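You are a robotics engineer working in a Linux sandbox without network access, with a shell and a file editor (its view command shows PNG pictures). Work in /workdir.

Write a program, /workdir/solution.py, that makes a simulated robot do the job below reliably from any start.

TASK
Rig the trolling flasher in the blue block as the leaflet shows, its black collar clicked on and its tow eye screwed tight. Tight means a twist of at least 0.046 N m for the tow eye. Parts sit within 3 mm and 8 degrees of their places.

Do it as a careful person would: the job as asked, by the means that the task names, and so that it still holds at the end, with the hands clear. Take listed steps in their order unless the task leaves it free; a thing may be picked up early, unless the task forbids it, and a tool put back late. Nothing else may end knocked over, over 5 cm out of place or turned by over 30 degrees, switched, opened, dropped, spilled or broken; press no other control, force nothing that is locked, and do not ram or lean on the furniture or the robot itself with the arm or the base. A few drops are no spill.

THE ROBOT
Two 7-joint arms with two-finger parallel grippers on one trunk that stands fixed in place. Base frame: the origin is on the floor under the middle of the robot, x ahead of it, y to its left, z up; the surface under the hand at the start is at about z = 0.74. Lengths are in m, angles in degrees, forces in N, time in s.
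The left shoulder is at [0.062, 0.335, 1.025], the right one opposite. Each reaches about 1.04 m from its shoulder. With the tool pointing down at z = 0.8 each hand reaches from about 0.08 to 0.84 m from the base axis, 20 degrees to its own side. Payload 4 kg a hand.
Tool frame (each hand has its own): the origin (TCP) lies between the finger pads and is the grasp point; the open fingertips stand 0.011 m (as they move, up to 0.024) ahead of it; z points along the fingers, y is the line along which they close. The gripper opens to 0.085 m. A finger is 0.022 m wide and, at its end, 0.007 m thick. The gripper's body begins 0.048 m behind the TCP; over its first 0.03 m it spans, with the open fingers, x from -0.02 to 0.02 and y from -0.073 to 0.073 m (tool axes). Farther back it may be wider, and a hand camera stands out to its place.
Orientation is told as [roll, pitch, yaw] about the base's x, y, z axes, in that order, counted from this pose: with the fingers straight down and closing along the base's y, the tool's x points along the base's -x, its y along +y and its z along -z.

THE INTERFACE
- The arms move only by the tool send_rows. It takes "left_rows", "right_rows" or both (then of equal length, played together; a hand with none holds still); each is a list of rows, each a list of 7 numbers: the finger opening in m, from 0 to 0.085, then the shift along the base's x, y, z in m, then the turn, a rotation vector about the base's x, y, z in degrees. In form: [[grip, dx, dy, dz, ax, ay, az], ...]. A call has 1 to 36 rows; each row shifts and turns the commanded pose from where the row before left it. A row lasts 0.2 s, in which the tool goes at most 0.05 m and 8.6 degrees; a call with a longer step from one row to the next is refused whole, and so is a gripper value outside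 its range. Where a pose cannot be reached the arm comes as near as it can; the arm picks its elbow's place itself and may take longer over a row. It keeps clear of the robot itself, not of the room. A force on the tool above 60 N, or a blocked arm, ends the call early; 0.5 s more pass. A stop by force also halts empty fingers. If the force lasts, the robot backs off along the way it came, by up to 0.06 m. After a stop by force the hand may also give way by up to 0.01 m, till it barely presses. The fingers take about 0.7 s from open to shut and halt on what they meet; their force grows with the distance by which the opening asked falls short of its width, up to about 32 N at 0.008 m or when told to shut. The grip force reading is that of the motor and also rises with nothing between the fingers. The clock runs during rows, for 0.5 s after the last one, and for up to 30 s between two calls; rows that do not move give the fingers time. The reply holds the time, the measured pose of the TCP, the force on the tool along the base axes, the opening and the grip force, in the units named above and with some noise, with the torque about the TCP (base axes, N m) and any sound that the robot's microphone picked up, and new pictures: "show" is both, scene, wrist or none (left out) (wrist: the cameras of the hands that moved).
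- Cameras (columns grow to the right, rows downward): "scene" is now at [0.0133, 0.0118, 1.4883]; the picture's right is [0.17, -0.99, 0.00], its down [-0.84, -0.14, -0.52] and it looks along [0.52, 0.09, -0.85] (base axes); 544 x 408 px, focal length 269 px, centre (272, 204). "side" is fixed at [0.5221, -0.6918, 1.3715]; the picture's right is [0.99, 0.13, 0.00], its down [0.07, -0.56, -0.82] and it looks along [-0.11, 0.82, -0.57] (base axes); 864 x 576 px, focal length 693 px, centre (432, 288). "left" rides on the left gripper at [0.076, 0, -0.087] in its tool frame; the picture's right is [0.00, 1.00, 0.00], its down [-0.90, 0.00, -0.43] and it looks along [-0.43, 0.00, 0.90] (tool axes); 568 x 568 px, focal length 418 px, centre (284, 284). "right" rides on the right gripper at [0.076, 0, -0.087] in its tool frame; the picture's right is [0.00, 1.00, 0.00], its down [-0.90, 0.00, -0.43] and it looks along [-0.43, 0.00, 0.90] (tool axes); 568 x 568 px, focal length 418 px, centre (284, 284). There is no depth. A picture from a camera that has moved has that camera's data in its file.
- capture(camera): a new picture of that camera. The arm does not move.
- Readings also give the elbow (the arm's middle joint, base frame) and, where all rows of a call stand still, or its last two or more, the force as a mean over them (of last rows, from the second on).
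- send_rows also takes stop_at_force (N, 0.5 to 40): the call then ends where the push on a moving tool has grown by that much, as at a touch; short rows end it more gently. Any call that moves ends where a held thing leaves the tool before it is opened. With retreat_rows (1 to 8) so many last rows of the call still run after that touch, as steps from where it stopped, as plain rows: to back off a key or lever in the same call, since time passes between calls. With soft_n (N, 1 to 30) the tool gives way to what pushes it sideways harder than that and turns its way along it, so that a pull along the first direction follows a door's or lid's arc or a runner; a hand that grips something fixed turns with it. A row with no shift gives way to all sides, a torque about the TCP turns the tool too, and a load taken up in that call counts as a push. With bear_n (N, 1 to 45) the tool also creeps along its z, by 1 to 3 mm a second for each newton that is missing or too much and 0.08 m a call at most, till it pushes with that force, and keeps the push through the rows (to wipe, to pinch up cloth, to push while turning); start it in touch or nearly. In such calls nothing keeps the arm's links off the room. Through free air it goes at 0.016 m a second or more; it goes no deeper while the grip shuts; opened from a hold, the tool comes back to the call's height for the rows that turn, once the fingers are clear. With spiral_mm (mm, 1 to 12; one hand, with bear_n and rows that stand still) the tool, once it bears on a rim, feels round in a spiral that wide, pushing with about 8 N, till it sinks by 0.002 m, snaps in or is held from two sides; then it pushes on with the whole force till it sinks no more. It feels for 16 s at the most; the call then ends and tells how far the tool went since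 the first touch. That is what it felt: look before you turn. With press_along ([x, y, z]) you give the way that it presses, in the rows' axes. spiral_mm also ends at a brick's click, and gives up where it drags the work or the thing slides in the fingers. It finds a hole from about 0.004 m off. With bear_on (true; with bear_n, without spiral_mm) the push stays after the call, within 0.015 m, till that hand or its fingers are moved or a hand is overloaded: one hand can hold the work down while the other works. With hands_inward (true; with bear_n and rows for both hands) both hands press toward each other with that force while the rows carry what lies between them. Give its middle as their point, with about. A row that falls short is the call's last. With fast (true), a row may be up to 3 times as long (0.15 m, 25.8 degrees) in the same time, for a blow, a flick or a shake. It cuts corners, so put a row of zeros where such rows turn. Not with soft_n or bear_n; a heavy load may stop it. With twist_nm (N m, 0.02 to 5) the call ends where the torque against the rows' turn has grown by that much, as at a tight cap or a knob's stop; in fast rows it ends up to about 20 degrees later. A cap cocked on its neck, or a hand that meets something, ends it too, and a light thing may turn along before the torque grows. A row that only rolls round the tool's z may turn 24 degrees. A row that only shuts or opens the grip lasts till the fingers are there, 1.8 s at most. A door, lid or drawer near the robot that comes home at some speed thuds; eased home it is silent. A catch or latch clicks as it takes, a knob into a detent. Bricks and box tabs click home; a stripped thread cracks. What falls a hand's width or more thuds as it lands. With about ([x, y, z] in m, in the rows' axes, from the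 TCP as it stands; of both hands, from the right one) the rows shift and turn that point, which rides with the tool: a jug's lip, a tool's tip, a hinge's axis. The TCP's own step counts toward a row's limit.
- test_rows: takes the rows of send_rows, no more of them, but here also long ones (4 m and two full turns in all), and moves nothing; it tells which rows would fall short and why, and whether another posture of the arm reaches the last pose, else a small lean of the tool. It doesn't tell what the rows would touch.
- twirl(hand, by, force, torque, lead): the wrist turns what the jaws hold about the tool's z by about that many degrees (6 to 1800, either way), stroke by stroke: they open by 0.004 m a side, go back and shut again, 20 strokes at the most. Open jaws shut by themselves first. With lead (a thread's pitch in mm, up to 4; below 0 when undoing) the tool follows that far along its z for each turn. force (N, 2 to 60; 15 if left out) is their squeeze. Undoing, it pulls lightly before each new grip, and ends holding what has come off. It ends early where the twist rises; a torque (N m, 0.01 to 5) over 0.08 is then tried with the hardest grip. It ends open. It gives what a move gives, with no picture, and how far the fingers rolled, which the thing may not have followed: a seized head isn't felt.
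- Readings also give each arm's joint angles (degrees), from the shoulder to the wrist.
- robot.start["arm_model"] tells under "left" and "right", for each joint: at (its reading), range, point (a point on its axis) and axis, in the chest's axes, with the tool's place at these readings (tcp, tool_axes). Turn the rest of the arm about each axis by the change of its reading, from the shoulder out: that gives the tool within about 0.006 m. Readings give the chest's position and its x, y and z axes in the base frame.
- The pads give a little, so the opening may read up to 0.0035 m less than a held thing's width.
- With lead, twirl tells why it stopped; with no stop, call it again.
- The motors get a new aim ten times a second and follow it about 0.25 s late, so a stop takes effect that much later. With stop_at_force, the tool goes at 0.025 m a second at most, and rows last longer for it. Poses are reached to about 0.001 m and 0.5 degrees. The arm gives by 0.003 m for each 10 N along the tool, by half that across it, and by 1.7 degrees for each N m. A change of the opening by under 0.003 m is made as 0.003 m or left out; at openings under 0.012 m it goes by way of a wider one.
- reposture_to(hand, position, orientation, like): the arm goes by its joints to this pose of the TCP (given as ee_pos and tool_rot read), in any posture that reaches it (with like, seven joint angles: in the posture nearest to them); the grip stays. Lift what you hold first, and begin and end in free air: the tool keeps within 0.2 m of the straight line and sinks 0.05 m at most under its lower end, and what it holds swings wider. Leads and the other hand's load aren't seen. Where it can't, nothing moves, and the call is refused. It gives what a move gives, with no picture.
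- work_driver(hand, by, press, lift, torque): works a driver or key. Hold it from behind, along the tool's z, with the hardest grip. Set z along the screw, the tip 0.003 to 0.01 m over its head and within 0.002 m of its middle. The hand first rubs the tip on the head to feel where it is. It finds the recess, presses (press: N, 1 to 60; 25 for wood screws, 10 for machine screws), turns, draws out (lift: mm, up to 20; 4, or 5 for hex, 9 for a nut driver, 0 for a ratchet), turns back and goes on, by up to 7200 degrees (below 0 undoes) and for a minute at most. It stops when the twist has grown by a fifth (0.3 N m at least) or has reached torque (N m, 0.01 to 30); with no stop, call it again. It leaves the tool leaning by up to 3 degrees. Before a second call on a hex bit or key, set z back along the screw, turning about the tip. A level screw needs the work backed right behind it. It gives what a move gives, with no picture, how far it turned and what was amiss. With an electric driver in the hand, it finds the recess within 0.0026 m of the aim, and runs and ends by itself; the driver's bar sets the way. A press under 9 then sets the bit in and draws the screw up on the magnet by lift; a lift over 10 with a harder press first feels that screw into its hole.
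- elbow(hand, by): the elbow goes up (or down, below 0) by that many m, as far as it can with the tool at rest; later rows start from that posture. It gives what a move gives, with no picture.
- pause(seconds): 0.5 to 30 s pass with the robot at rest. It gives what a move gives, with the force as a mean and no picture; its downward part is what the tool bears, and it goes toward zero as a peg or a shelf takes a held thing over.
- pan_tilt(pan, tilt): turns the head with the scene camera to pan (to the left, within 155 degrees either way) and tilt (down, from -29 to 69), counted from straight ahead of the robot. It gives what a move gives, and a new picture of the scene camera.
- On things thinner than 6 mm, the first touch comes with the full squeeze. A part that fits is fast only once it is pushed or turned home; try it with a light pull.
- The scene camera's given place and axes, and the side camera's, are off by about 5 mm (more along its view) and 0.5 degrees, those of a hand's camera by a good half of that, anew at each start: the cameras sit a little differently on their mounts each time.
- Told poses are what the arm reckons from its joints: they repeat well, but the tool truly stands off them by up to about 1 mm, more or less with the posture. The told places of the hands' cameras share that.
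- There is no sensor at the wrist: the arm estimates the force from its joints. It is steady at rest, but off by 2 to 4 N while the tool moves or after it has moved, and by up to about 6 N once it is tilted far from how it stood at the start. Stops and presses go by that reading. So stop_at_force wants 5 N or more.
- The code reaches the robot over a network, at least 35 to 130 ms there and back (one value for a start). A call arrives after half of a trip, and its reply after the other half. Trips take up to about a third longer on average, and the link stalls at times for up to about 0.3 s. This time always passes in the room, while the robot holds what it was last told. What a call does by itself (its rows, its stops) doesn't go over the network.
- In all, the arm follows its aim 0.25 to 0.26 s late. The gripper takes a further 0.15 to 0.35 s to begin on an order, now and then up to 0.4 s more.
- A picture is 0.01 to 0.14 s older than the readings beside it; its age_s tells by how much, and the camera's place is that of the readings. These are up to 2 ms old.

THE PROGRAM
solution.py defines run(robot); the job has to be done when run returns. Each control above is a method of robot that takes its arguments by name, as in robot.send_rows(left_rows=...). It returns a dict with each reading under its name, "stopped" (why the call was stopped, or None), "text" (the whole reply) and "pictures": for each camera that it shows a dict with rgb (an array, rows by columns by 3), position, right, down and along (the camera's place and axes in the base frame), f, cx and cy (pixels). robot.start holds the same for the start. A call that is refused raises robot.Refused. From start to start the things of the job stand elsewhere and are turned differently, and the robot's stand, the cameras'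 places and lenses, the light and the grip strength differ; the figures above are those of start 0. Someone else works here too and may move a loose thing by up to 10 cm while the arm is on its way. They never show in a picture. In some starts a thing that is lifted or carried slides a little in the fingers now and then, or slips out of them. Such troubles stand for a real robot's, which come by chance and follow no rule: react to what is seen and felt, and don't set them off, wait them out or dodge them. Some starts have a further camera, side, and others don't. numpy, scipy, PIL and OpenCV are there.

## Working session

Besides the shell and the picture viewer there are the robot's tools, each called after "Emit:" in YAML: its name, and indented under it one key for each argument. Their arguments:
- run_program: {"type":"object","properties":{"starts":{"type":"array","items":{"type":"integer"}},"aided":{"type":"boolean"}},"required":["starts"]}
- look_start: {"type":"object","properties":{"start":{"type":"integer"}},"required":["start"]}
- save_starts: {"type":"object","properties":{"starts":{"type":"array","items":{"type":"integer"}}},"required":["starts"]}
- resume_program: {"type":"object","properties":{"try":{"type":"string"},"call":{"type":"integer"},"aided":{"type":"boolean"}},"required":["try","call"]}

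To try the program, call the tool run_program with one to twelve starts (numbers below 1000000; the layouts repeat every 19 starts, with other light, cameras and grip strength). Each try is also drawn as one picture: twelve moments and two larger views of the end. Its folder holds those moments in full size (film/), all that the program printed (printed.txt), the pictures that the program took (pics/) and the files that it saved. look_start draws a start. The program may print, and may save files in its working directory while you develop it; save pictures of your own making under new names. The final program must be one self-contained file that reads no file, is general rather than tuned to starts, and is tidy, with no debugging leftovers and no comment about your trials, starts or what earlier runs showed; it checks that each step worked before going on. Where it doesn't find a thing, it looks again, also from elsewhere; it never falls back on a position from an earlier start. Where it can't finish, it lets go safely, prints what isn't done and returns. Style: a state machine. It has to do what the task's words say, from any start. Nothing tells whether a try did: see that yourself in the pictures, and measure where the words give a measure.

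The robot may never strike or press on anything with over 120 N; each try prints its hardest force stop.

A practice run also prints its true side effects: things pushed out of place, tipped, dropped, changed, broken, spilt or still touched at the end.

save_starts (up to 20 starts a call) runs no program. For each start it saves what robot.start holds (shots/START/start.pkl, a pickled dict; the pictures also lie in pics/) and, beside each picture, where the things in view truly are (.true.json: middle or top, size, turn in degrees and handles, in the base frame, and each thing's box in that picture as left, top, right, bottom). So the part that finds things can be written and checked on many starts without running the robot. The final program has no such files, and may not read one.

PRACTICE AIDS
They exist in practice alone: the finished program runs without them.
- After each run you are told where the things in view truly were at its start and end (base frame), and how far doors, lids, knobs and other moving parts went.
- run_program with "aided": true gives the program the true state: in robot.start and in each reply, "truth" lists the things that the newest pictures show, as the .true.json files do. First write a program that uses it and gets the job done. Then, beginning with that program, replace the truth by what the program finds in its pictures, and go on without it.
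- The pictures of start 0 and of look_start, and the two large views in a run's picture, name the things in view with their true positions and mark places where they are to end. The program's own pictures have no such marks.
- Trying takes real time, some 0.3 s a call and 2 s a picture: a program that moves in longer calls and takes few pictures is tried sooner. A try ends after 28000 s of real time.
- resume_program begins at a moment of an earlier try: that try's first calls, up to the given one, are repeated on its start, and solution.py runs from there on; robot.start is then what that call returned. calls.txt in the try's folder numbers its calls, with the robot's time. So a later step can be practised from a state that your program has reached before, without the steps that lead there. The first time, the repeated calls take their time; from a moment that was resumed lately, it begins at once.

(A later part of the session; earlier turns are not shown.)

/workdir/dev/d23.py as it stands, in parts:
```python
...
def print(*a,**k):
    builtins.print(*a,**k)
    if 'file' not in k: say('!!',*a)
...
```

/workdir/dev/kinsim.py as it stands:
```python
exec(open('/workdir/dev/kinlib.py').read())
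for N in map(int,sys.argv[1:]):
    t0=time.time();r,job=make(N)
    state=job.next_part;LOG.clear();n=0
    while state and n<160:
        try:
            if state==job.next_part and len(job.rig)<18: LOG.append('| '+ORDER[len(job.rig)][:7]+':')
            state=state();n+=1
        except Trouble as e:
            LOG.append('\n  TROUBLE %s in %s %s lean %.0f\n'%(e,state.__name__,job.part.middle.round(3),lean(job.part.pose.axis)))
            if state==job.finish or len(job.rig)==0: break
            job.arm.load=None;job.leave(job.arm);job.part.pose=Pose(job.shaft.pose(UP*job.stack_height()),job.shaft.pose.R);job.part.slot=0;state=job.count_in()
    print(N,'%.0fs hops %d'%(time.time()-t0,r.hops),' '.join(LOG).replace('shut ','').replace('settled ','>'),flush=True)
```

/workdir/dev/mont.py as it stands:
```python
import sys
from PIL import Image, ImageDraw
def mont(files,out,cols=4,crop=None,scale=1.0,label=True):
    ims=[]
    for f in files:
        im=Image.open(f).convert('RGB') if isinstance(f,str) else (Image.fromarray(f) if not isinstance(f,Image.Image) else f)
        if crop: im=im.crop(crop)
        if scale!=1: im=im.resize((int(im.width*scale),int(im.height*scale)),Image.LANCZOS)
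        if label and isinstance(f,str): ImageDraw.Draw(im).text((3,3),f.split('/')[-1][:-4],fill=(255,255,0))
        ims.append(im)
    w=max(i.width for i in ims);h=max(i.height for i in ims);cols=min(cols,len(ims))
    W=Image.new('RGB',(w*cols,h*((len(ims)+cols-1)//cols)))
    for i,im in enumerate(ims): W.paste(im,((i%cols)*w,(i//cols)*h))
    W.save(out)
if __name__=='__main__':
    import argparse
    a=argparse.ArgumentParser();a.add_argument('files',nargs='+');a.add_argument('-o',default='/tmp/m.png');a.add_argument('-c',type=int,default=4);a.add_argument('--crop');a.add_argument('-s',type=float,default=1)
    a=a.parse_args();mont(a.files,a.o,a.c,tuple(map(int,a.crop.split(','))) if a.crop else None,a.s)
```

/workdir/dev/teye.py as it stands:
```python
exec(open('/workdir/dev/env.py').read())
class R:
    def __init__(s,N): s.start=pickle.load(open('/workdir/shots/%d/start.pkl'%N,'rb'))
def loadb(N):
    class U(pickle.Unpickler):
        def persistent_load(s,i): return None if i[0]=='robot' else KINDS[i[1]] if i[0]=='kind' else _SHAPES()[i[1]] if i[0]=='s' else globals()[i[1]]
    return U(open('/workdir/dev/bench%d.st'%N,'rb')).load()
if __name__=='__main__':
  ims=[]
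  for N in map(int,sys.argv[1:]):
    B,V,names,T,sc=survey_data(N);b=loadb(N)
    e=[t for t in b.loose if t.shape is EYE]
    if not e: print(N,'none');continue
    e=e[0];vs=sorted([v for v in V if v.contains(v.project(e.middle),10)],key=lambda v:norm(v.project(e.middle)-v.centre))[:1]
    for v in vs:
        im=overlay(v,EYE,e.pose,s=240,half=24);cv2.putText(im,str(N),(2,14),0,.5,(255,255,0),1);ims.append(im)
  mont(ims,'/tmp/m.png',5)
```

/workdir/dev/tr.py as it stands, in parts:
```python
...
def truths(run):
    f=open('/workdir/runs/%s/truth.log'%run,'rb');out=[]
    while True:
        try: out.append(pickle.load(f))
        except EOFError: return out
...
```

```bash
cd /workdir; sed -n 760,990p src/g_job.py; cat dev/d23.py; cat dev/dbg.py; cat mk.sh
```

```text
        pose, share = max(fits, key=lambda each: each[1])
        note("rotor", Thing(thing.kind, pose), thing.pose, share, views)
        return pose

    def askew(self, thing):
        return wrap(thing.pose.yaw - self.block.pose.yaw, 90)

    def over_slot(self, slot, turned=0.0):
        """The tool poses in which the held leaf is brought to a slot, the last with the leaf in its seat."""
        seat = self.leaf_seat(slot, turned)
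        goal = seat @ self.arm.held.inverse()
        return [goal.shifted(UP * 0.03 + seat.R @ [0.015, 0.02, 0]), goal.shifted(UP * 0.028), goal]

    def slot_leaf(self):
        arm, part = self.arm, self.part
        empty = set(range(4)) - {leaf.slot for leaf in self.rigged(LEAF)}
        for slot in sorted(empty, key=lambda slot: self.strain(arm, self.over_slot(slot)[1])):
            poses = self.over_slot(slot)
            if self.go(arm, poses[0], poses[1:]):
                break
        else:
            raise Trouble("no slot for the leaf is within reach")
        self.place_rotor(self.measure_spinner(self.rigged(CARRIER)[0], [arm.look(), arm.look(poses[1])]))
        if not self.sink_leaf(self.leaf_seat(slot)):
            raise Trouble("the leaf does not go into its slot")
        part.slot = slot
        self.turn_rotor(empty - {slot})
        self.let_go(self.leaf_seat(slot))
        arm.slide(UP * 0.025, step=0.008)
        view = self.glance(arm, part.pose.R @ [0.012, 0.03, 0], part.pose.R @ [0.012, -0.03, 0])
        found, share = fit(LEAF, part.pose, [view], 0.001, 3)
        note("rigged", Thing(part.kind, found), part.pose, share, [view])
        return self.count_in()

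    def sink_leaf(self, seat):
        """Lowers the held leaf into a slot, trying a little to either side where it stands up; tells whether it is in."""
        arm = self.arm
        for aside in (0, 1.5, -1.5, 3, -3):
            arm.settle(seat @ Pose([0, aside * MM, 0.022]) @ arm.held.inverse(), arm.held.p, rise=6 * MM)
            note("over", Thing(self.part.kind, arm.pose @ arm.held), None, 0, [arm.look()])
            foot = self.lower(0.025, -seat.axis, step=0.0012, force=6)
            log(arm, "in %.1f" % ((foot - seat.p)[2] / MM))
            if foot[2] < seat.p[2] + 0.005:
                return True
            arm.slide(UP * (seat.p[2] + 0.024 - foot[2]), step=0.004)
        return False

    def turn_rotor(self, empty):
        """Turns the carrier by the leaf in the fingers: to bring an empty slot near, at last to square it with the block."""
        arm, carrier, options = self.arm, self.rigged(CARRIER)[0], []
        for angle in np.arange(-90, 91, 15 if empty else 90) - self.askew(carrier):
            strain = min([self.strain(arm, self.over_slot(slot, angle)[1]) for slot in empty], default=0)
            options.append((max(0, strain - 1.5) + abs(angle) / 90, angle))
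        start = carrier.pose.inverse() @ arm.aim.shifted(UP * 1.5 * MM)
        for _, angle in sorted(options):
            arc = [carrier.pose @ Pose(R=spin(each)) @ start for each in np.linspace(0, angle, int(abs(angle) / 4) + 2)]
            if self.roomy(arm, arm.chain.follow(arm.joints, arc + spread([arc[-1], arc[-1].shifted(UP * 0.04)]))):
                if abs(angle) > 2:
                    arm.move(*arc, rest=1)
                    log(arm, "turned %.0f" % angle)
                    self.place_rotor(carrier.pose @ Pose(R=spin(angle)))
                return

    # ------------------------------------------------------------ the tow eye

    def start_eye(self):
        """Sets the tow eye on the shaft's tip."""
        arm, top = self.arm, SHAFT.height
        az = azimuth(self.shaft.pose.p - arm.chain.shoulder)
        over = self.on_shaft(top + 0.015, az)
        looks = [over.shifted(-0.01 * heading(az) + way * heading(az + 90)) for way in (0.04, -0.04)]
        self.travel(arm, looks[0], [looks[1], self.on_shaft(top - 0.012, az)])
        views = [arm.look(), arm.look(looks[1])]
        self.measure_shaft(views)
        self.check_hold(views)
        arm.move(self.on_shaft(top + 0.014, az), step=0.02)
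        arm.settle(self.on_shaft(top + 0.004, az), arm.held.p)
        short = self.lower_on_shaft(top - 0.012, step=0.001, force=6)
        note("ontip", Thing(self.part.kind, arm.pose @ arm.held), None, 0, [arm.look()])
        if not 0.0015 < short < 0.0135:
            raise Trouble("the tow eye does not sit on the shaft's tip")
        return self.tighten

    def round_tip(self, az):
        """The tool pose that has the pads round the tow eye's body, if the shaft stands plumb."""
        return Pose(self.shaft.pose.p + UP * (SHAFT.height - 0.007 + fingertip(self.part.kind.width)), hand(az, 0))

    def twirl(self, by):
        """Screws the tow eye on, and tells whether it has come tight. The hand drifts in this, so it is led back after."""
        arm = self.arm
        try:
            arm.read(self.robot.twirl(hand=arm.name, by=by, force=25, torque=TIGHT, lead=PITCH))
        except self.robot.Refused:
            arm.take_stock()
        arm.aim, arm.grip = arm.pose, arm.opening
        log(arm, "twirl")
        if arm.opening < 0.008:
            raise Trouble("the fingers have lost the tow eye")
        tight, goal = "torque asked for" in (arm.reply["stopped"] or ""), self.round_tip(hand_angles(arm.aim.R)[0])
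        arm.move(Pose(arm.aim.p + np.clip(goal.p - arm.aim.p, -2 * MM, 2 * MM), goal.R), step=0.002, rest=1)
        return tight

    def tighten(self):
        """Screws the tow eye on till the twist has reached its mark twice running."""
        arm = self.arm
        arm.load, arm.lost = None, Pose(self.shaft.pose(UP * (SHAFT.height - 0.007)), self.shaft.pose.R)
        if not any(self.twirl(240) and self.twirl(60) for _ in range(20)):
            raise Trouble("the tow eye does not come tight")
        self.part.pose, arm.lost = arm.lost, None
        arm.set_grip(0.04, rest=3)
        arm.slide(UP * 0.04, step=0.01)
        return self.count_in()

    def feel_for_eye(self):
        """Shuts the fingers round the shaft's tip, to learn whether the tow eye sits there."""
        arm = self.arm
        pose = self.round_tip(azimuth(self.shaft.pose.p - arm.chain.shoulder))
        arm.set_grip(0.04, rest=3)
        self.travel(arm, pose.shifted(UP * 0.035), [pose])
        arm.move(pose, step=0.004, stop_at_force=8)
        arm.set_grip(0.0, rest=3)
        log(arm, "felt")
        if abs(arm.opening - self.part.kind.width) < 0.003:
            return self.tighten
        arm.set_grip(0.04, rest=3)
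        self.leave(arm)
        return self.survey

    # ------------------------------------------------------------ the star and the rotor, which turn freely

    def check_rig(self):
        """Looks at the finished rig from the side: do the star and the rotor stand as the leaflet shows them from above?"""
        spinners = self.rigged(STAR) + self.rigged(CARRIER)
        ways = [(0, [Pose(self.shaft.pose.p + 0.11 * (UP - heading(az)), hand(az, THREAD_TILT)) for az in (first, first + 40)])
                for first in range(0, 360, 20)]
        second = self.easiest(ways, OPEN)[1]
        views = [self.arm.look(), self.arm.look(second)]
        for view in views:
            view.covered |= HOOD.draw(view, self.on_axis(self.rigged(HOOD)[0]))
        spinners[0].pose = self.measure_spinner(spinners[0], views)
        self.place_rotor(self.measure_spinner(spinners[1], views))
        self.part = next((thing for thing in spinners if abs(self.askew(thing)) > 4), None)
        self.square = self.part is None
        self.handlings += 1
        return self.finish if self.square or self.handlings > 10 else self.turn_square

    def easiest(self, ways, opening):
        """Takes a hand to the start of the easiest of some ways, each given with its cost, and gives that way."""
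        options = [(cost + max(self.effort(arm, pose) for pose in poses), arm, poses) for cost, poses in ways for arm in self.arms]
        for _, arm, poses in sorted(options, key=lambda option: option[0]):
            if self.reaches(arm, *poses):
                arm.set_grip(opening, rest=3)
                if self.go(arm, poses[0], poses[1:]):
                    self.arm = arm
                    return poses
        raise Trouble("there is no way to the rig")

    def turn_square(self):
        """Takes an arm of the star or of the carrier loosely between the fingers and leads it round the shaft."""
        part, ways, askew = self.part, [], self.askew(self.part)
        first, radius, height, gap = (45, 0.054, 0, 0.014) if part.shape is STAR else (0, 0.031, 0.012, 0.009)
        for az, share, tilt in itertools.product(part.pose.yaw + first + np.arange(0, 360, 90), (1, 0.5, 0.3), (THREAD_TILT, 62)):
            start = pinching(part.pose.p + UP * height - radius * heading(az), hand(az, tilt), pinch_point(gap, 6 * MM, tilt))
            angle = -share * askew - 2 * np.sign(askew)
            arc = [swung(start, part.pose.p, each) for each in np.linspace(0, angle, int(abs(angle) / 2) + 2)]
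            outside = [pose.shifted(0.6 * self.way_out(pose)) for pose in (start, arc[-1])]
            ways.append((4 / share + tilt / 10, [outside[0], *arc, outside[1]]))
        _, start, *arc, _ = self.easiest(ways, gap + 0.012)
        arm = self.arm
        if arm.move(start, step=0.005, stop_at_force=8):
            arm.set_grip(gap, rest=4)
            arm.move(*arc, rest=2)
            log(arm, "swung %.0f" % wrap(arc[-1].yaw - start.yaw))
            arm.set_grip(gap + 0.012, rest=3)
        arm.slide(0.6 * self.way_out(arm.aim), step=0.012)
        return self.check_rig

    # ------------------------------------------------------------ troubles and the end

    def lay_aside(self):
        return self.put_back if self.part.kind.perch else self.set_down

    def recover(self):
        """Gets clear. A part still in the fingers is tried again, at times with a new grip; a lost one is looked for."""
        arm, part = self.arm, self.part
        if not arm:
            return self.survey
        arm.take_stock()
        over_shaft = arm.lost and self.shaft and self.from_block(arm.lost(part.shape.middle)) < 0.03
        if arm.lost:
            self.bench.forget(part)
        if not arm.load:
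            arm.lost = None
            arm.set_grip(max(arm.grip, spread_for(arm.width)), rest=3)
        self.leave(arm)
        if arm.load:
            return self.place() if self.troubles % 3 else self.lay_aside()
        if over_shaft and part.shape is EYE:
            return self.feel_for_eye
        return self.check_shaft if over_shaft and self.side is not None and part.shape is not LEAF else self.survey

    def finish(self):
        """Puts down what is held, takes the hands away and tells what is left undone."""
        for step in (lambda: self.lay_aside()(), self.set_down, self.let_down):
            with contextlib.suppress(Trouble, self.robot.Refused):
                if self.arm and self.arm.load:
                    self.leave(self.arm)
                    step()
        for arm in self.arms:
            with contextlib.suppress(Trouble, self.robot.Refused):
                self.park(arm)
        left = ORDER[len(self.rig):] + ["clicking the collar on"] * (bool(self.rigged(COLLAR)) and not self.clicked)
        left += ["setting the star and the rotor square"] * (not self.square)
        print("Not done: %s." % ", ".join(left) if left else "The flasher is rigged.")

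    def let_down(self):
        """Lowers what is held onto whatever is below, and lets go."""
        self.lower(self.arm.pose.p[2] - TABLE_Z, step=0.004)
        self.let_go(self.arm.pose @ self.arm.held)


def run(robot):
    Rigger(robot).run()

import builtins
def print(*a,**k):
    builtins.print(*a,**k)
    if 'file' not in k: say('!!',*a)
def run(robot):
    robot=Counted(robot)
    if RESUME:
        robot.n=int(RESUME[-7:-3]);job,state=load_state(RESUME,robot);job.get_bearings=state
    else: job=Rigger(robot)
    try: job.run()
    except SystemExit: pass
    except Exception:
        import traceback;print(traceback.format_exc()[-900:])

BOARDS=np.array([[0.462, 0.298, 0.34, 0.059, 0.536, 0.213], [0.464, 0.27, 0.423, -0.33, 0.563, 0.12], [0.449, 0.114, 0.376, -0.328, 0.395, 0.32], [0.368, 0.255, 0.354, -0.441, 0.315, -0.085], [0.264, 0.26, 0.349, -0.392, 0.471, 0.019], [0.357, 0.166, 0.311, -0.226, 0.553, 0.188], [0.447, 0.09, 0.275, -0.277, 0.546, 0.124], [0.311, 0.343, 0.275, -0.271, 0.493, 0.162], [0.356, 0.228, 0.287, -0.434, 0.455, 0.065], [0.4, -0.181, 0.522, -0.332, 0.583, 0.13], [0.38, 0.381, 0.481, -0.262, 0.598, 0.176], [0.472, 0.139, 0.469, -0.372, 0.317, -0.078], [0.566, 0.413, 0.424, -0.276, 0.331, 0.427], [0.241, -0.06, 0.378, -0.38, 0.424, 0.107], [0.253, -0.231, 0.251, -0.392, 0.488, 0.071], [0.416, 0.287, 0.405, -0.151, 0.591, 0.023], [0.249, -0.055, 0.229, -0.181, 0.455, 0.115], [0.291, 0.105, 0.336, -0.326, 0.289, 0.23], [0.317, 0.431, 0.312, -0.271, 0.542, 0.227]])
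# layout: (count of rigged parts, share of the way to the block)
PLAN={13:(9,.3),15:(11,.5),17:(12,0.),18:(10,.7),0:(12,.4),1:(9,0.15),2:(4,.3),3:(4,0.),4:(0,0.)}
_place=Rigger.place
def place(self):
    if not hasattr(self,'lay'): self.lay=int(norm(BOARDS-[x for sh in(KEEL,HOOD,CARRIER) for x in [t for t in self.bench.loose if t.shape is sh][0].middle[:2]]).argmin())
    k=self.lay;n,share=PLAN.get(k,(99,0))
    if len(self.rig)==n and self.is_due(self.part) and not getattr(self,'dropped',0):
        self.dropped=1;arm=self.arm;print('layout',k,'DROP',self.part.kind.name)
        if share:
            self.leave(arm);self.go(arm,arm.aim.shifted((self.block.pose.p-arm.aim.p)*[share,share,0]+[-.03,0,0]))
        load,arm.load=arm.load,None
        arm.set_grip(arm.width+.008,rest=3);arm.slide(UP*.02,step=.01);arm.set_grip(0,rest=3)
        arm.lost=arm.pose@arm.held
        raise Trouble('dropped on purpose')
    return _place(self)
Rigger.place=place


# ---- development helpers
import pickle, os, io
np.set_printoptions(precision=4,suppress=True,linewidth=160)
def say(*a):
    print(*a,file=open('log.txt','a'))
def keep(view,name):
    cv2.imwrite(name+'.png',view.rgb[...,::-1])
    pickle.dump(dict(f=view.f,cx=view.centre[0]+.5,cy=view.centre[1]+.5,cam=(view.camera.p,view.camera.R),tool=None if view.tool is None else (view.tool.p,view.tool.R),opening=view.opening),open(name+'.pkl','wb'))
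def loadv(name):
    name=name[:-4] if name[-4:] in('.png','.pkl') else name
    d=pickle.load(open(name+'.pkl','rb'));d['rgb']=cv2.imread(name+'.png')[...,::-1].copy()
    return View(d,Pose(*d['cam']),d['tool'] and Pose(*d['tool']),d['opening'])
_n=[0]
def note(tag,thing,prior,share,views):
    _n[0]+=1
    if thing is None:
        say('#%03d'%_n[0],tag,'NOTHING')
        for i,v in enumerate(views): keep(v,'v%03d%s_%s_nothing'%(_n[0],'abcdefghijklmnopqrstuvwxyz'[i],tag))
        return
    k=thing.kind;h=UP*k.hold
    d='' if prior is None else 'd %s rot %s'%(np.round((thing.pose(h)-prior(h))/MM,1),np.round(np.degrees(rotvec(thing.pose.R@prior.R.T)),1))
    say('#%03d'%_n[0],tag,k.name,np.round(thing.pose(h),4),'lean %.1f yaw %.1f'%(lean(thing.pose.axis),thing.pose.yaw),d,'share %.3f'%share,truth_of(tag,thing))
    for i,v in enumerate(views):
        name='v%03d%s_%s_%s'%(_n[0],'abcdefghijklmnopqrstuvwxyz'[i],tag.replace(' ',''),k.name.replace(' ',''))
        keep(v,name);pickle.dump((k.name,thing.pose.p,thing.pose.R,None if prior is None else (prior.p,prior.R)),open(name+'.fit','wb'))
_T={}
_NAMES={'green rig bead':'green bead','red rig bead':'red bead','rotor leaf':'leaf','flasher shaft':'shaft','star collar':'collar'}
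def truth_of(tag,thing):
    try:
        pose=_T['arm'].pose@thing.pose if tag in('held','slid') else thing.pose
        name='shaft' if thing.kind.name=='rod' else thing.kind.name
        m=pose(KINDS[name].shape.middle)
        c=[t for t in _T.get('truth') or [] if _NAMES.get(t['name'],t['name'])==name and 'centre' in t]
        if not c or tag=='survey': return ''
        t=min(c,key=lambda t:norm(m-t['centre']))
        return 'TRUE err %s tilt %s yaw %s'%(np.round((m-t['centre'])/MM,1),t.get('tilt'),t.get('yaw'))
    except Exception as e: return repr(e)
def log(a,tag='',tgt=None):
    r=a.reply;n=a.name;_T['arm']=a
    say('   ',tag,n[0],'t',r['t'],np.round(a.pose.p,4),np.round(hand_angles(a.pose.R)).astype(int),'F',r[n+'_force'],'o',r[n+'_opening'],'' if tgt is None else np.round((a.pose.p-tgt.p)*1000,1),(r.get('stopped') or '')[:40],extra(r))
def extra(r):
    return ' | '.join(l for l in r.get('text','').splitlines() if not l.startswith(('t:','left_','right_','chest','head pan','stopped','hardest')) and 'joints allow' not in l)[:200]
class Counted:
    def __init__(s,robot,n=0): s._r=robot;s.n=n;s.start=robot.start;s.Refused=robot.Refused
    def __getattr__(s,k):
        f=getattr(s._r,k)
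        def g(**kw):
            try: r=f(**kw)
            except s.Refused as e:
                say('    [REFUSED %s]'%k,str(e)[:300],{a:np.round(b,2).tolist() if isinstance(b,list) else b for a,b in kw.items() if 'rows' not in a});raise
            s.n+=1
            if r.get('pictures') and r.get('truth'):
                _T['truth']=r['truth'];pickle.dump((s.n,r.get('t'),r['truth']),open('truth.log','ab'))
            if k in('send_rows','reposture_to','elbow','twirl'):
                pickle.dump((s.n,k,kw,{a:b for a,b in r.items() if a not in('pictures','truth')}),open('moves.log','ab'))
                if r['stopped'] and 'as much as was asked' not in r['stopped']: say('    [STOP %d]'%s.n,r['stopped'][:200],r['left_elbow'],r['right_elbow'])
                if 'heard' in r['text']: say('    [%d t=%s]'%(s.n,r['t']),[l for l in r['text'].splitlines() if 'heard' in l])
            return r
        return g
_SHAPES=lambda:{**{k:v for k,v in globals().items() if isinstance(v,Shape)},**{'stand%d'%i:v for i,v in enumerate(STANDS.values())}}
class _P(pickle.Pickler):
    def persistent_id(s,o):
        if isinstance(o,Counted): return ('robot',)
        if isinstance(o,Kind) and o.name in KINDS: return ('kind',o.name)
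        if isinstance(o,Shape):
            for k,v in _SHAPES().items():
                if v is o: return ('s',k)
        if isinstance(o,type) and globals().get(o.__name__) is o: return ('g',o.__name__)
def checkpoint(job,state):
    if state is None: return
    job._state=state.__name__;job._n=_n[0]
    for a in job.arms: a.reply={k:v for k,v in a.reply.items() if k not in('pictures','truth','arm_model')}
    _P(open('ck_%04d.st'%job.robot.n,'wb')).dump(job)
    say('== ck',job.robot.n,state.__name__,len(job.rig),job.part and job.part.kind.name,'t',max(a.reply['t'] for a in job.arms))
    if len(job.rig)>=UNTIL: raise SystemExit
def load_state(path,robot):
    class U(pickle.Unpickler):
        def persistent_load(s,i): return robot if i[0]=='robot' else KINDS[i[1]] if i[0]=='kind' else _SHAPES()[i[1]] if i[0]=='s' else globals()[i[1]]
    job=U(open(path,'rb')).load();_n[0]=job._n
    return job,getattr(job,job._state)
UNTIL=99
#!/bin/bash
# usage: mk.sh [UNTIL] [RESUME file]
cd /workdir
(cat src/*.py dev/dbg.py; echo "UNTIL=${1:-99};RESUME='${2:+/workdir/$2}'"; cat ${DRIVE:-dev/drive.py}) > solution.py
python3 -c "exec(open('/workdir/solution.py').read())"
```

```bash
cd /workdir; grep -l "leaf slipped" runs/*/log.txt runs/*/printed.txt 2>/dev/null; for f in $(grep -l "leaf slipped" runs/*/log.txt); do echo "== $f"; grep -n -B3 "the leaf slipped" $f | cut -c1-170 | head -12; done | head -90; cat dev/tr.py; cat dev/mv.py; cat dev/env.py; cat /tmp/k.py
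```

```text
runs/019_start27/log.txt
runs/019_start28/log.txt
runs/020_start32/log.txt
runs/022_start67/log.txt
runs/023_start71/log.txt
runs/023_start76/log.txt
runs/019_start27/printed.txt
runs/019_start28/printed.txt
runs/020_start32/printed.txt
runs/022_start67/printed.txt
runs/023_start71/printed.txt
runs/023_start76/printed.txt
== runs/019_start27/log.txt
369-== ck 548 slot_leaf 10 leaf t 1359.0
370-    [STOP 550] stopped (right hand): the held thing left the tool; the commanded pose is now the measured one [0.0591, 0.3361, 1.4461] [0.198, -0.3179, 1.4219]
371-    [550 t=1362.7] ['heard: thud']
372:!! Step 11: the leaf slipped from the fingers.
== runs/019_start28/log.txt
304-#137 held leaf [0.0016 0.     0.0175] lean 172.0 yaw 0.1 d [0. 0. 0.] rot [0. 0. 0.] share 0.000 TRUE err [-0.3 -0.1  0.2] tilt 1 yaw 1.0
305-== ck 430 slot_leaf 12 leaf t 1045.9
306-    [STOP 431] stopped in row 1 (right hand): the held thing left the tool; the commanded pose is now the measured one [0.0611, 0.3348, 1.446] [0.3551, -0.3569, 1.324
307:!! Step 13: the leaf slipped from the fingers.
== runs/020_start32/log.txt
255-== ck 330 take 7 leaf t 1104.7
256-    shut r t 1111.5 [ 0.4615 -0.2705  0.853 ] [ 1 -8] F [0.6, 0.6, 1.4] o 0.0014 [-0.   0.1  0.4]  
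257-    [STOP 335] stopped in row 5 (right hand): the held thing left the tool; the commanded pose is now the measured one [0.061, 0.335, 1.446] [0.257, -0.31, 1.396]
258:!! Step 8: the leaf slipped from the fingers.
== runs/022_start67/log.txt
212-== ck 272 take 9 leaf t 607.8
213-    shut r t 614.5 [ 0.5611 -0.2615  0.8524] [ 0 -7] F [-1.2, -0.9, 0.6] o 0.001 [ 0.5 -0.6  0.1]  
214-    [STOP 277] stopped in row 5 (right hand): the held thing left the tool; the commanded pose is now the measured one [0.061, 0.3349, 1.4458] [0.324, -0.306, 1.3508]
215:!! Step 10: the leaf slipped from the fingers.
== runs/023_start71/log.txt
319-    shut r t 1150.6 [ 0.4614 -0.2753  0.8518] [ 0 -7] F [0.4, -2.5, 0.8] o 0.0011 [0.4 0.3 0.3]  
320-== ck 457 slot_leaf 12 leaf t 1152.4
321-    [STOP 458] stopped (right hand): the held thing left the tool; the commanded pose is now the measured one [0.0591, 0.3358, 1.4462] [0.2449, -0.299, 1.4019]
322:!! Step 13: the leaf slipped from the fingers.
== runs/023_start76/log.txt
319-== ck 469 put_back 12 leaf t 1165.5
320-    [STOP 471] stopped (right hand): the held thing left the tool; the commanded pose is now the measured one [0.061, 0.3361, 1.446] [0.1551, -0.2392, 1.4241]
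321-    [471 t=1168.6] ['heard: thud']
322:!! Step 13: the leaf slipped from the fingers.
--
347-== ck 515 put_back 12 leaf t 1296.0
348-    [STOP 517] stopped (right hand): the held thing left the tool; the commanded pose is now the measured one [0.0609, 0.336, 1.446] [0.1799, -0.284, 1.425]
349-    [517 t=1299.2] ['heard: thud']
350:!! Step 13: the leaf slipped from the fingers.
--
371-    shut r t 1410.6 [ 0.3164 -0.0813  0.7758] [-180  -13] F [1.4, 0.0, 1.4] o 0.0281 [-0.1  0.2  0.2]  
372-== ck 563 put_back 12 leaf t 1412.4
import pickle,sys
def truths(run):
    f=open('/workdir/runs/%s/truth.log'%run,'rb');out=[]
    while True:
        try: out.append(pickle.load(f))
        except EOFError: return out
if __name__=='__main__':
    last={}
    for n,t,tr in truths(sys.argv[1]):
        if len(sys.argv)>3 and not int(sys.argv[3])<=n<=int(sys.argv[4]): continue
        for x in tr:
            if sys.argv[2] in x['name']:
                s=str({k:v for k,v in x.items() if k in('name','centre','top','tilt','yaw')})
                if s not in last: print(n,t,s)
                last[s]=1
import pickle,sys,numpy as np
def moves(run):
    f=open('/workdir/runs/%s/moves.log'%run,'rb');out=[]
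    while True:
        try: out.append(pickle.load(f))
        except EOFError: return out
def show(run,a,b):
    for n,k,kw,r in moves(run):
        if a<=n<=b:
            h=kw.get('hand') or ('left' if 'left_rows' in kw else 'right')
            rows=kw.get(h+'_rows');d=''
            if rows:
                rows=np.array(rows);d='n%d g%.4f d%s r%s'%(len(rows),rows[-1,0],np.round(rows[:,1:4].sum(0)*1000,1),np.round(rows[:,4:].sum(0),0))
            o={a:b for a,b in kw.items() if a not in(h+'_rows','hand','position','orientation','like','show')}
            ex=' | '.join(l for l in r.get('text','').splitlines() if not l.startswith(('t:','left_','right_','chest','head pan','stopped','hardest')) and 'joints allow' not in l)[:100]
            print(n,k[:4],h[0],r['t'],d,o or '',r[h+'_ee_pos'],'F',r[h+'_force'],'o',r[h+'_opening'],'f',r[h+'_finger_force'],(r['stopped'] or '')[:60],ex)
if __name__=='__main__': show(sys.argv[1],int(sys.argv[2]),int(sys.argv[3]))
import sys,glob
sys.path.insert(0,'/workdir/dev')
for _f in sorted(glob.glob('/workdir/src/*.py')): exec(compile(open(_f).read(),_f,'exec'))
exec(open('/workdir/dev/dbg.py').read())
from mont import mont
def section(v,c,half=22,z0=-3,z1=25,s=14,normal=None):
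    """picture on the upright plane through c that faces the camera; c=(x,y,zbase)"""
    c=np.array(c,float);d=unit((c-v.camera.p)*[1,1,0]) if normal is None else normal;e=np.cross(d,UP)
    X,Z=np.meshgrid(np.arange(-half*s,half*s+1)/s,np.arange(z1*s,z0*s-1,-1)/s)
    im=cv2.remap(v.rgb,*v.project(c+X[...,None]*MM*e+Z[...,None]*MM*UP).astype(np.float32).transpose(2,0,1),cv2.INTER_CUBIC)
    im=(255*(im/255.)**0.75).astype(np.uint8).copy()
    for x in range(-half//5*5+5,half+1,5):
        for z in range(0,z1+1,5): cv2.circle(im,(int((x+half)*s),int((z1-z)*s)),1,(0,255,255) if x and z else (255,0,255),-1)
    return im
def plan_view(v,c,half=22,s=10):
    c=np.array(c,float);X,Y=np.meshgrid(np.arange(-half*s,half*s+1)/s,np.arange(half*s,-half*s-1,-1)/s)
    im=cv2.remap(v.rgb,*v.project(c+np.dstack([X,Y,0*X])*MM).astype(np.float32).transpose(2,0,1),cv2.INTER_CUBIC)
    im=(255*(im/255.)**0.75).astype(np.uint8).copy()
    for x in range(-half//5*5+5,half+1,5):
        for z in range(-half//5*5+5,half+1,5): cv2.circle(im,(int((x+half)*s),int((half-z)*s)),1,(0,255,255) if x and z else (255,0,255),-1)
    return im
def overlay(v,shape,pose,half=None,s=3,more=()):
    c=v.project(pose(shape.middle));half=half or int(shape.radius*v.f/v.camera.local(pose(shape.middle))[2]*1.25)+6
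    s=s if s>20 else s*2*half;k=s/(2*half)
    M=np.array([[k,0,(half-c[0])*k],[0,k,(half-c[1])*k]]);im=cv2.warpAffine(v.rgb,M,(int(s),int(s)),flags=cv2.INTER_CUBIC)
    for sh,po in ((shape,pose),*more):
        for u in seen_edges(sh,po,v)[1]: cv2.circle(im,tuple(np.round((M@np.r_[u,1])*16).astype(int)),20,(0,255,255),-1,cv2.LINE_AA,4)
    return im
def survey_data(N):
    d=glob.glob('/workdir/runs/01[78]_start%d'%N)[0];p,R,T,names=pickle.load(open(d+'/survey.pkl','rb'))
    return Pose(p,R),[loadv(d+'/s%d'%i) for i in range(len(names))],names,T,loadv(d+'/scene')
NAMES={'green rig bead':'green bead','red rig bead':'red bead','rotor leaf':'leaf','flasher shaft':'shaft','star collar':'collar'}
def true_things(T):
    out=[];seen=[]
    for t in T:
        k=KINDS[NAMES.get(t['name'],t['name'])];R=spin(t['yaw'])
        if any(n==k.name and norm(np.array(c)-t['centre'])<.005 for n,c in seen): continue
        seen.append((k.name,t['centre']))
        if k.name=='shaft': R=np.array([[0,0,1],[-1,0,0],[0,-1,0.]]).T
        th=Thing(k,Pose(np.array(t['centre'])-R@k.shape.middle,R));th.tilt=t['tilt'];out.append(th)
    S=[t for t in out if t.kind.name=='shaft'][0].middle.copy();S[2]=BOARD_Z
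    th=Thing(KINDS['block'],Pose(S+[0.076,-0.014,0],spin(90)));th.tilt=0
    return out+[th],S
exec(open('/workdir/dev/env.py').read())
class R:
    Refused=Exception
import time
d='runs/023_start72/'
V=[loadv(f) for f in sorted(glob.glob(d+'v126?_survey*.png'))]
cks=sorted(glob.glob(d+'ck_*.st'));ck=[c for c in cks if int(c[-7:-3])<396][-3]
job,st=load_state(ck,R());b=job.bench;print(ck,st.__name__,[t.kind.name for t in b.loose])
b.loose=[t for t in b.loose if not(t.shape is LEAF and t.fallen)]
se=Search(b,V,b.board([0.06,0,0]),np.array([.3,.56]),2*MM)
se.explain(*b.rig,*b.loose,*[x for x in b.fixtures if x.shape in (LEAFLET,STANDS[LEAFLET])])
k=KINDS['leaf'];m=np.array([0.626,-0.203,0.773])
for roll in range(0,180,15):
    P=LEAF.resting(spin(2)@pitch(90)@spin(roll),m,BOARD_Z);q,p=se.rate(k,P,loose=True);print(roll,round(q,2),p(LEAF.middle),lean(p.R[:,1]).round(),round(se.agreement(k,p),2))
g=se.guesses(k,True)
for i,(mm,pose,o) in enumerate(g):
    if i<6 or norm(pose(LEAF.middle)-m)<.02: print(i,round(mm,3),pose(LEAF.middle),lean(pose.axis).round(),lean(pose.R[:,1]).round(),o,round(se.rate(k,pose,o)[0],2))
ims=[]
for v,mp in zip(se.views,se.maps):
    u=v.project(m)
    if v.contains(u):
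        for a in (v.rgb,(mp['grey']*255).astype(np.uint8),(v.covered>0).astype(np.uint8)*255):
            im=cv2.resize(cv2.getRectSubPix(a,(110,110),tuple(map(float,u))),(165,165),interpolation=cv2.INTER_NEAREST)
            ims.append(im if im.ndim==3 else np.dstack([im]*3))
mont(ims,'/tmp/m.png',9)
```

```bash
cd /workdir; nproc; free -g | head -2; cat dev/show.py; cat dev/kinlib.py; cat dev/kinflat.py; cat dev/drive.py
```

```text
2
               total        used        free      shared  buff/cache   available
Mem:               3           0           3           0           0           3
"""show.py RUN glob... : overlays of noted fits"""
exec(open('/workdir/dev/env.py').read())
import argparse
a=argparse.ArgumentParser();a.add_argument('run');a.add_argument('pats',nargs='+');a.add_argument('-c',type=int,default=6);a.add_argument('-s',type=int,default=300);a.add_argument('-f',action='store_true');a.add_argument('-z',type=float,default=1)
a.add_argument('-n',type=int,default=99);a=a.parse_args();r,_,st=a.run.partition(':');ds=[d for x in (st.split(',') if st else ['*']) for d in sorted(glob.glob('/workdir/runs/%s_start%s'%(r.zfill(3),x)))]
fs=[f for d in ds for f in sorted({f for p in a.pats for f in glob.glob(d+'/v*%s*.fit'%p)})[:a.n]];ims=[]
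for f in fs:
    n,p,R,_=pickle.load(open(f,'rb'));v=loadv(f[:-4]);P=Pose(p,R)
    if '_held_' in f: v=v.in_hand()
    sh=Shape(Rod(150,222.5)) if n=='rod' else KINDS[n].shape
    if a.f:
        im=v.rgb.copy()
        for u in seen_edges(sh,P,v)[1]: cv2.circle(im,tuple(np.round(u*16).astype(int)),10,(0,255,255),-1,cv2.LINE_AA,4)
        im=cv2.resize(im,(a.s,a.s),interpolation=cv2.INTER_AREA)
    else:
        if n=='rod': sh.middle=UP*.21;sh.radius=.02
        im=overlay(v,sh,P,s=a.s,half=int(a.z*(min(260,sh.radius*v.f/v.camera.local(P(sh.middle))[2]*1.25)+8)))
    cv2.putText(im,f.split('_start')[1].split('/')[0]+' '+os.path.basename(f)[1:-4],(2,12),0,.42,(255,255,0),1,cv2.LINE_AA);ims.append(im)
mont(ims,'/tmp/m.png',a.c)
"""offline kinematic test of the planner: kinsim.py layouts..."""
exec(open('/workdir/dev/teye.py').read().split("if __name__")[0])
import time
class Sim:
    class Refused(Exception): pass
    def __init__(s,N):
        s.start=pickle.load(open('/workdir/shots/%d/start.pkl'%N,'rb'));s.ch={n:Chain(s.start,n) for n in('left','right')}
        s.q={n:PARKED.copy() for n in s.ch};s.p={n:s.ch[n].forward(s.q[n])[0] for n in s.ch};s.o={n:.085 for n in s.ch};s.hops=0
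        s.start={**s.start,**s.reply()}
    def reply(s):
        r=dict(stopped=None,text='heard: snap',t=0)
        for n in s.ch:
            r[n+'_ee_pos']=s.p[n].p;r[n+'_tool_rot']=Rotation.from_matrix(s.p[n].R@FINGERS_DOWN).as_euler('xyz',degrees=True)
            r[n+'_opening']=s.o[n];r[n+'_force']=[0,0,0];r[n+'_joint angles']=s.q[n]
        return r
    def send_rows(s,**kw):
        for n in s.ch:
            for row in kw.get(n+'_rows',[]):
                g=s.p[n].nudged(np.r_[row[1:4],np.radians(row[4:])])
                for p in spread([s.p[n],g])[1:]:
                    q=s.ch[n].solve(s.q[n],p,12)
                    if q is None or np.any(abs(q)>s.ch[n].limits[:,1]): raise Trouble('row fails %s %s %s'%(n,s.q[n].round(),p.p))
                    s.q[n]=q
                s.p[n]=g;s.o[n]=row[0] if row[0]>0 else s.job.grasp.width
        return s.reply()
    def pause(s,**kw): return s.reply()
    def twirl(s,**kw): return {**s.reply(),'stopped':'torque asked for'}
    def reposture_to(s,hand,position,orientation,like):
        p=Pose(position,Rotation.from_euler('xyz',orientation,degrees=True).as_matrix()@FINGERS_DOWN)
        q=s.ch[hand].solve(np.array(like),p,20);s.hops+=1
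        z=min(s.ch[hand].forward(e)[0].p[2] for e in np.linspace(s.q[hand],q,9))
        if z<min(p.p[2],s.p[hand].p[2])-.05: print('   !! sinks');raise s.Refused()
        s.q[hand]=q;s.p[hand]=p;return s.reply()
class V:
    covered=0
    def in_hand(s): return s
def _look(self,*poses,**kw): self.move(*poses,rest=1,**kw);return V()
Arm.look=_look
fit=lambda shape,pose,*a,**k:(pose,1.0)
best_move=lambda shape,pose,*a,**k:pose
Rigger.find_again=lambda self,thing,views:thing.pose
presence=lambda *a:1
HOOD.draw=lambda *a:0
Rigger.measure_spinner=lambda self,t,v:t.pose
Rigger.check_rim_hold=lambda *a:None
_low=Rigger.lower
def _lower(self,distance,down=-UP,**k):
    st=sys._getframe(1).f_code.co_name
    if st=='lower_on_shaft' and sys._getframe(2).f_code.co_name=='start_eye': distance-=.009
    elif st in('put_back','set_down'): distance-=.001
    elif st in('stand_shaft',) or k.get('force')==6: distance-=.004
    return _low(self,distance,down,**k)
Rigger.lower=_lower
note=lambda *a:None
LOG=[]
def log(a,tag='',tgt=None):
    if tag in('shut','settled','set down','touch') or tag.startswith(('turned','back','in ','swung')):
        az,t=hand_angles(a.pose.R);LOG.append('%s %s(%d,%d)'%(tag,a.name[0],az,t))
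def make(N):
    r=Sim(N);job=r.job=Rigger(r);job.bench=loadb(N);[setattr(t,'measured',False) for t in job.bench.loose];job.block=[t for t in job.bench.fixtures if t.shape is BLOCK][0]
    return r,job
"""kinflat.py leaf|star|shaft seeds... : planner test for a dropped flat part"""
exec(open('/workdir/dev/kinlib.py').read())
what=sys.argv[1]
def forward(job,n):
    while len(job.rig)<n:
        due=sorted([t for t in job.bench.loose if job.is_due(t)],key=lambda t:-job.from_block(t.middle))[0];job.part=due
        if due.shape is SHAFT: due.pose=Pose(job.block.pose(UP*(BLOCK.height-TAB_DEPTH)),job.block.pose.R);job.shaft=due
        elif due.shape is LEAF: due.slot=len(job.rigged(LEAF));due.pose=job.leaf_seat(due.slot)
        else: due.pose=Pose(job.shaft.pose(UP*job.seat_height()),job.block.pose.R)
        job.count_in()
for seed in map(int,sys.argv[2:]):
    rng=np.random.default_rng(seed);t0=time.time();r,job=make(seed%19);b=job.bench
    forward(job,{'leaf':9+int(rng.integers(4)),'star':4,'shaft':0}[what]);n0=len(job.rig)
    part=sorted([t for t in b.loose if job.is_due(t)],key=lambda t:-job.from_block(t.middle))[0];src=part.middle;part.fallen=True
    while True:
        s=rng.uniform(0,1)**2;xy=src*(1-s)+job.block.pose.p*s+np.r_[rng.normal(0,.04,2),0]
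        R={'leaf':spin(rng.uniform(0,360))@pitch(90)@spin(rng.choice([90,-90])),'star':spin(rng.uniform(0,90)),'shaft':spin(rng.normal(-90,25))@pitch(91)@spin(90+rng.uniform(-42,42))}[what]
        part.pose=part.shape.resting(R,xy,BOARD_Z);c=b.cloud(part);c=c[c[:,2]<BOARD_Z+.008]
        if b.inset(xy)>.012 and cKDTree(c[:,:2]).query(part.cloud[:,:2])[0].min()>.004 and job.from_block(xy)>.07: break
    LOG.clear();LOG.append('%s n=%d at %s az %d:'%(what,n0,b.board.local(xy)[:2].round(2),azimuth(part.pose.axis)))
    if what=='leaf': LOG.append('label' if part.pose.R[2,1]>0 else 'plain')
    job.part=part;state=job.approach;n=0;job.arm=job.arms[0]
    while len(job.rig)==n0 and n<60:
        try:
            nm=state.__name__;t1=time.time();state=state();n+=1
            if nm=='slide_part': LOG.append('-> %s (%.0fs)'%(b.board.local(part.middle)[:2].round(2),time.time()-t1))
        except Trouble as e:
            LOG.append('\n   TROUBLE %s in %s'%(e,state.__name__));break
    print(seed,'%.0fs'%(time.time()-t0),' '.join(LOG).replace('settled ','>'),'' if len(job.rig)>n0 else 'FAIL',flush=True)

import builtins
def print(*a,**k):
    builtins.print(*a,**k)
    if 'file' not in k: say('!!',*a)
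def run(robot):
    robot=Counted(robot)
    if RESUME:
        robot.n=int(RESUME[-7:-3]);job,state=load_state(RESUME,robot);job.get_bearings=state
    else: job=Rigger(robot)
    try: job.run()
    except SystemExit: pass
    except Exception:
        import traceback;print(traceback.format_exc()[-900:])
```

```bash
cd /workdir; for r in 019_start27 019_start28 020_start32 022_start67 023_start71 023_start72 023_start77 023_start75 023_start76; do echo "== $r"; python3 dev/tr.py $r leaf 2>&1 | tail -6 | cut -c1-150; done; python3 - <<'E'
import sys;sys.path.insert(0,'/workdir/dev')
from tr import truths
T=truths('023_start72')
for n,t,tr in T[::-1]:
    x=[a for a in tr if 'leaf' in a['name'] and 'rotor' in a['name']]
    if x: print(n,x);break
E
ls start0/pics; ls runs/023_start72 | grep -v '^v\|^ck'
```

```text
== 019_start27
532 1329.7 {'name': 'rotor leaf', 'centre': [0.444, -0.09, 0.911], 'yaw': 0.0, 'tilt': 1}
534 1332.7 {'name': 'rotor leaf', 'centre': [0.444, -0.091, 0.905], 'yaw': -4.0, 'tilt': 1}
539 1343.6 {'name': 'leaf carrier', 'centre': [0.422, -0.089, 0.847], 'yaw': -90.0, 'tilt': 1}
539 1343.6 {'name': 'rotor leaf', 'centre': [0.443, -0.089, 0.875], 'yaw': 0.0, 'tilt': 2}
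548 1359.0 {'name': 'rotor leaf', 'centre': [0.461, -0.32, 0.85], 'yaw': 0.0, 'tilt': 1}
554 1372.8 {'name': 'rotor leaf', 'centre': [0.491, -0.258, 0.761], 'yaw': -3.0, 'tilt': 90}
== 019_start28
586 1394.2 {'name': 'leaf hood', 'centre': [0.58, -0.039, 0.929], 'yaw': -75.0, 'tilt': 2}
591 1402.6 {'name': 'rotor leaf', 'centre': [0.578, -0.017, 0.884], 'yaw': 92.0, 'tilt': 2}
591 1402.6 {'name': 'leaf hood', 'centre': [0.579, -0.039, 0.929], 'yaw': -75.0, 'tilt': 1}
609 1441.3 {'name': 'rotor leaf', 'centre': [0.601, -0.039, 0.883], 'yaw': 2.0, 'tilt': 3}
614 1515.6 {'name': 'rotor leaf', 'centre': [0.557, -0.04, 0.885], 'yaw': -178.0, 'tilt': 2}
614 1515.6 {'name': 'rotor leaf', 'centre': [0.58, -0.061, 0.884], 'yaw': -88.0, 'tilt': 3}
== 020_start32
5 21.0 {'name': 'rotor leaf', 'centre': [0.461, -0.315, 0.804], 'yaw': 0.0, 'tilt': 1}
5 21.0 {'name': 'rotor leaf', 'centre': [0.461, -0.36, 0.804], 'yaw': 0.0, 'tilt': 1}
5 21.0 {'name': 'leaf hood', 'centre': [0.378, -0.38, 0.767], 'yaw': 101.0, 'tilt': 0}
335 1112.7 {'name': 'rotor leaf', 'centre': [0.46, -0.27, 0.804], 'yaw': 0.0, 'tilt': 1}
344 1126.4 {'name': 'rotor leaf', 'centre': [0.46, -0.27, 0.804], 'yaw': 0.0, 'tilt': 0}
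344 1126.4 {'name': 'rotor leaf', 'centre': [0.46, -0.316, 0.85], 'yaw': 1.0, 'tilt': 1}
== 022_start67
501 1076.9 {'name': 'rotor leaf', 'centre': [0.52, 0.082, 0.884], 'yaw': 91.0, 'tilt': 4}
501 1076.9 {'name': 'leaf hood', 'centre': [0.52, 0.06, 0.929], 'yaw': 134.0, 'tilt': 2}
514 1302.9 {'name': 'leaf carrier', 'centre': [0.522, 0.061, 0.857], 'yaw': 91.0, 'tilt': 1}
514 1302.9 {'name': 'rotor leaf', 'centre': [0.543, 0.062, 0.885], 'yaw': 1.0, 'tilt': 3}
514 1302.9 {'name': 'rotor leaf', 'centre': [0.521, 0.039, 0.884], 'yaw': -89.0, 'tilt': 4}
514 1302.9 {'name': 'rotor leaf', 'centre': [0.499, 0.061, 0.884], 'yaw': -179.0, 'tilt': 3}
== 023_start71
448 1133.2 {'name': 'leaf carrier', 'centre': [0.427, -0.09, 0.857], 'yaw': 0.0, 'tilt': 1}
448 1133.2 {'name': 'rotor leaf', 'centre': [0.428, -0.112, 0.884], 'yaw': -91.0, 'tilt': 2}
448 1133.2 {'name': 'rotor leaf', 'centre': [0.429, -0.067, 0.884], 'yaw': 90.0, 'tilt': 3}
448 1133.2 {'name': 'rotor leaf', 'centre': [0.45, -0.091, 0.884], 'yaw': 0.0, 'tilt': 3}
457 1152.4 {'name': 'rotor leaf', 'centre': [0.46, -0.275, 0.85], 'yaw': 0.0, 'tilt': 1}
463 1166.9 {'name': 'rotor leaf', 'centre': [0.546, -0.226, 0.755], 'yaw': -89.0, 'tilt': 110}
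== 023_start72
400 945.6 {'name': 'rotor leaf', 'centre': [0.555, -0.09, 0.911], 'yaw': -180.0, 'tilt': 1}
404 953.1 {'name': 'rotor leaf', 'centre': [0.555, -0.09, 0.906], 'yaw': -180.0, 'tilt': 1}
409 965.6 {'name': 'leaf carrier', 'centre': [0.578, -0.09, 0.857], 'yaw': 136.0, 'tilt': 1}
409 965.6 {'name': 'rotor leaf', 'centre': [0.563, -0.074, 0.884], 'yaw': 136.0, 'tilt': 2}
409 965.6 {'name': 'rotor leaf', 'centre': [0.595, -0.074, 0.884], 'yaw': 46.0, 'tilt': 3}
409 965.6 {'name': 'rotor leaf', 'centre': [0.564, -0.106, 0.884], 'yaw': -134.0, 'tilt': 3}
== 023_start77
350 845.4 {'name': 'rotor leaf', 'centre': [0.545, 0.0, 0.905], 'yaw': -30.0, 'tilt': 2}
355 858.6 {'name': 'leaf carrier', 'centre': [0.525, 0.01, 0.857], 'yaw': -152.0, 'tilt': 0}
355 858.6 {'name': 'rotor leaf', 'centre': [0.545, 0.02, 0.884], 'yaw': 29.0, 'tilt': 1}
355 858.6 {'name': 'rotor leaf', 'centre': [0.505, -0.001, 0.884], 'yaw': -152.0, 'tilt': 0}
355 858.6 {'name': 'rotor leaf', 'centre': [0.536, -0.01, 0.884], 'yaw': -62.0, 'tilt': 1}
355 858.6 {'name': 'rotor leaf', 'centre': [0.551, -0.241, 0.763], 'yaw': -97.0, 'tilt': 89}
== 023_start75
688 1714.0 {'name': 'rotor leaf', 'centre': [0.338, -0.105, 0.759], 'yaw': 79.0, 'tilt': 90}
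714 1792.5 {'name': 'rotor leaf', 'centre': [0.297, -0.103, 0.759], 'yaw': 89.0, 'tilt': 90}
730 1825.9 {'name': 'rotor leaf', 'centre': [0.335, -0.103, 0.759], 'yaw': 87.0, 'tilt': 90}
761 1909.5 {'name': 'rotor leaf', 'centre': [0.459, 0.049, 0.885], 'yaw': -151.0, 'tilt': 2}
761 1909.5 {'name': 'rotor leaf', 'centre': [0.49, 0.04, 0.884], 'yaw': -62.0, 'tilt': 3}
761 1909.5 {'name': 'rotor leaf', 'centre': [0.296, -0.101, 0.759], 'yaw': 91.0, 'tilt': 90}
== 023_start76
874 2335.6 {'name': 'rotor leaf', 'centre': [0.547, 0.059, 0.884], 'yaw': -4.0, 'tilt': 1}
874 2335.6 {'name': 'rotor leaf', 'centre': [0.525, 0.039, 0.884], 'yaw': -94.0, 'tilt': 2}
874 2335.6 {'name': 'rotor leaf', 'centre': [0.527, 0.083, 0.884], 'yaw': 86.0, 'tilt': 1}
874 2335.6 {'name': 'rotor leaf', 'centre': [0.503, 0.062, 0.884], 'yaw': 176.0, 'tilt': 1}
874 2335.6 {'name': 'leaf hood', 'centre': [0.526, 0.061, 0.929], 'yaw': -157.0, 'tilt': 0}
885 2354.9 {'name': 'rotor leaf', 'centre': [0.55, 0.059, 0.884], 'yaw': -2.0, 'tilt': 3}
594 [{'name': 'rotor leaf', 'centre': [0.563, -0.074, 0.884], 'size': [0.031, 0.001, 0.08], 'yaw': 136.0, 'tilt': 2, 'foot_top_z': [0.844, 0.925]}, {'name': 'rotor leaf', 'centre': [0.626, -0.203, 0.773], 'size': [0.031, 0.001, 0.08], 'yaw': 2.0, 'tilt': 84, 'foot_top_z': [0.754, 0.793]}, {'name': 'rotor leaf', 'centre': [0.595, -0.074, 0.884], 'size': [0.031, 0.001, 0.08], 'yaw': 46.0, 'tilt': 3, 'foot_top_z': [0.843, 0.924]}, {'name': 'rotor leaf', 'centre': [0.564, -0.106, 0.884], 'size': [0.031, 0.001, 0.08], 'yaw': -134.0, 'tilt': 3, 'foot_top_z': [0.844, 0.925]}]
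000_left.json
000_left.png
000_right.json
000_right.png
000_scene.json
000_scene.png
000_side.json
000_side.png
calls.txt
film
film.png
log.txt
moves.log
pics
printed.txt
solution.py
truth.log
```

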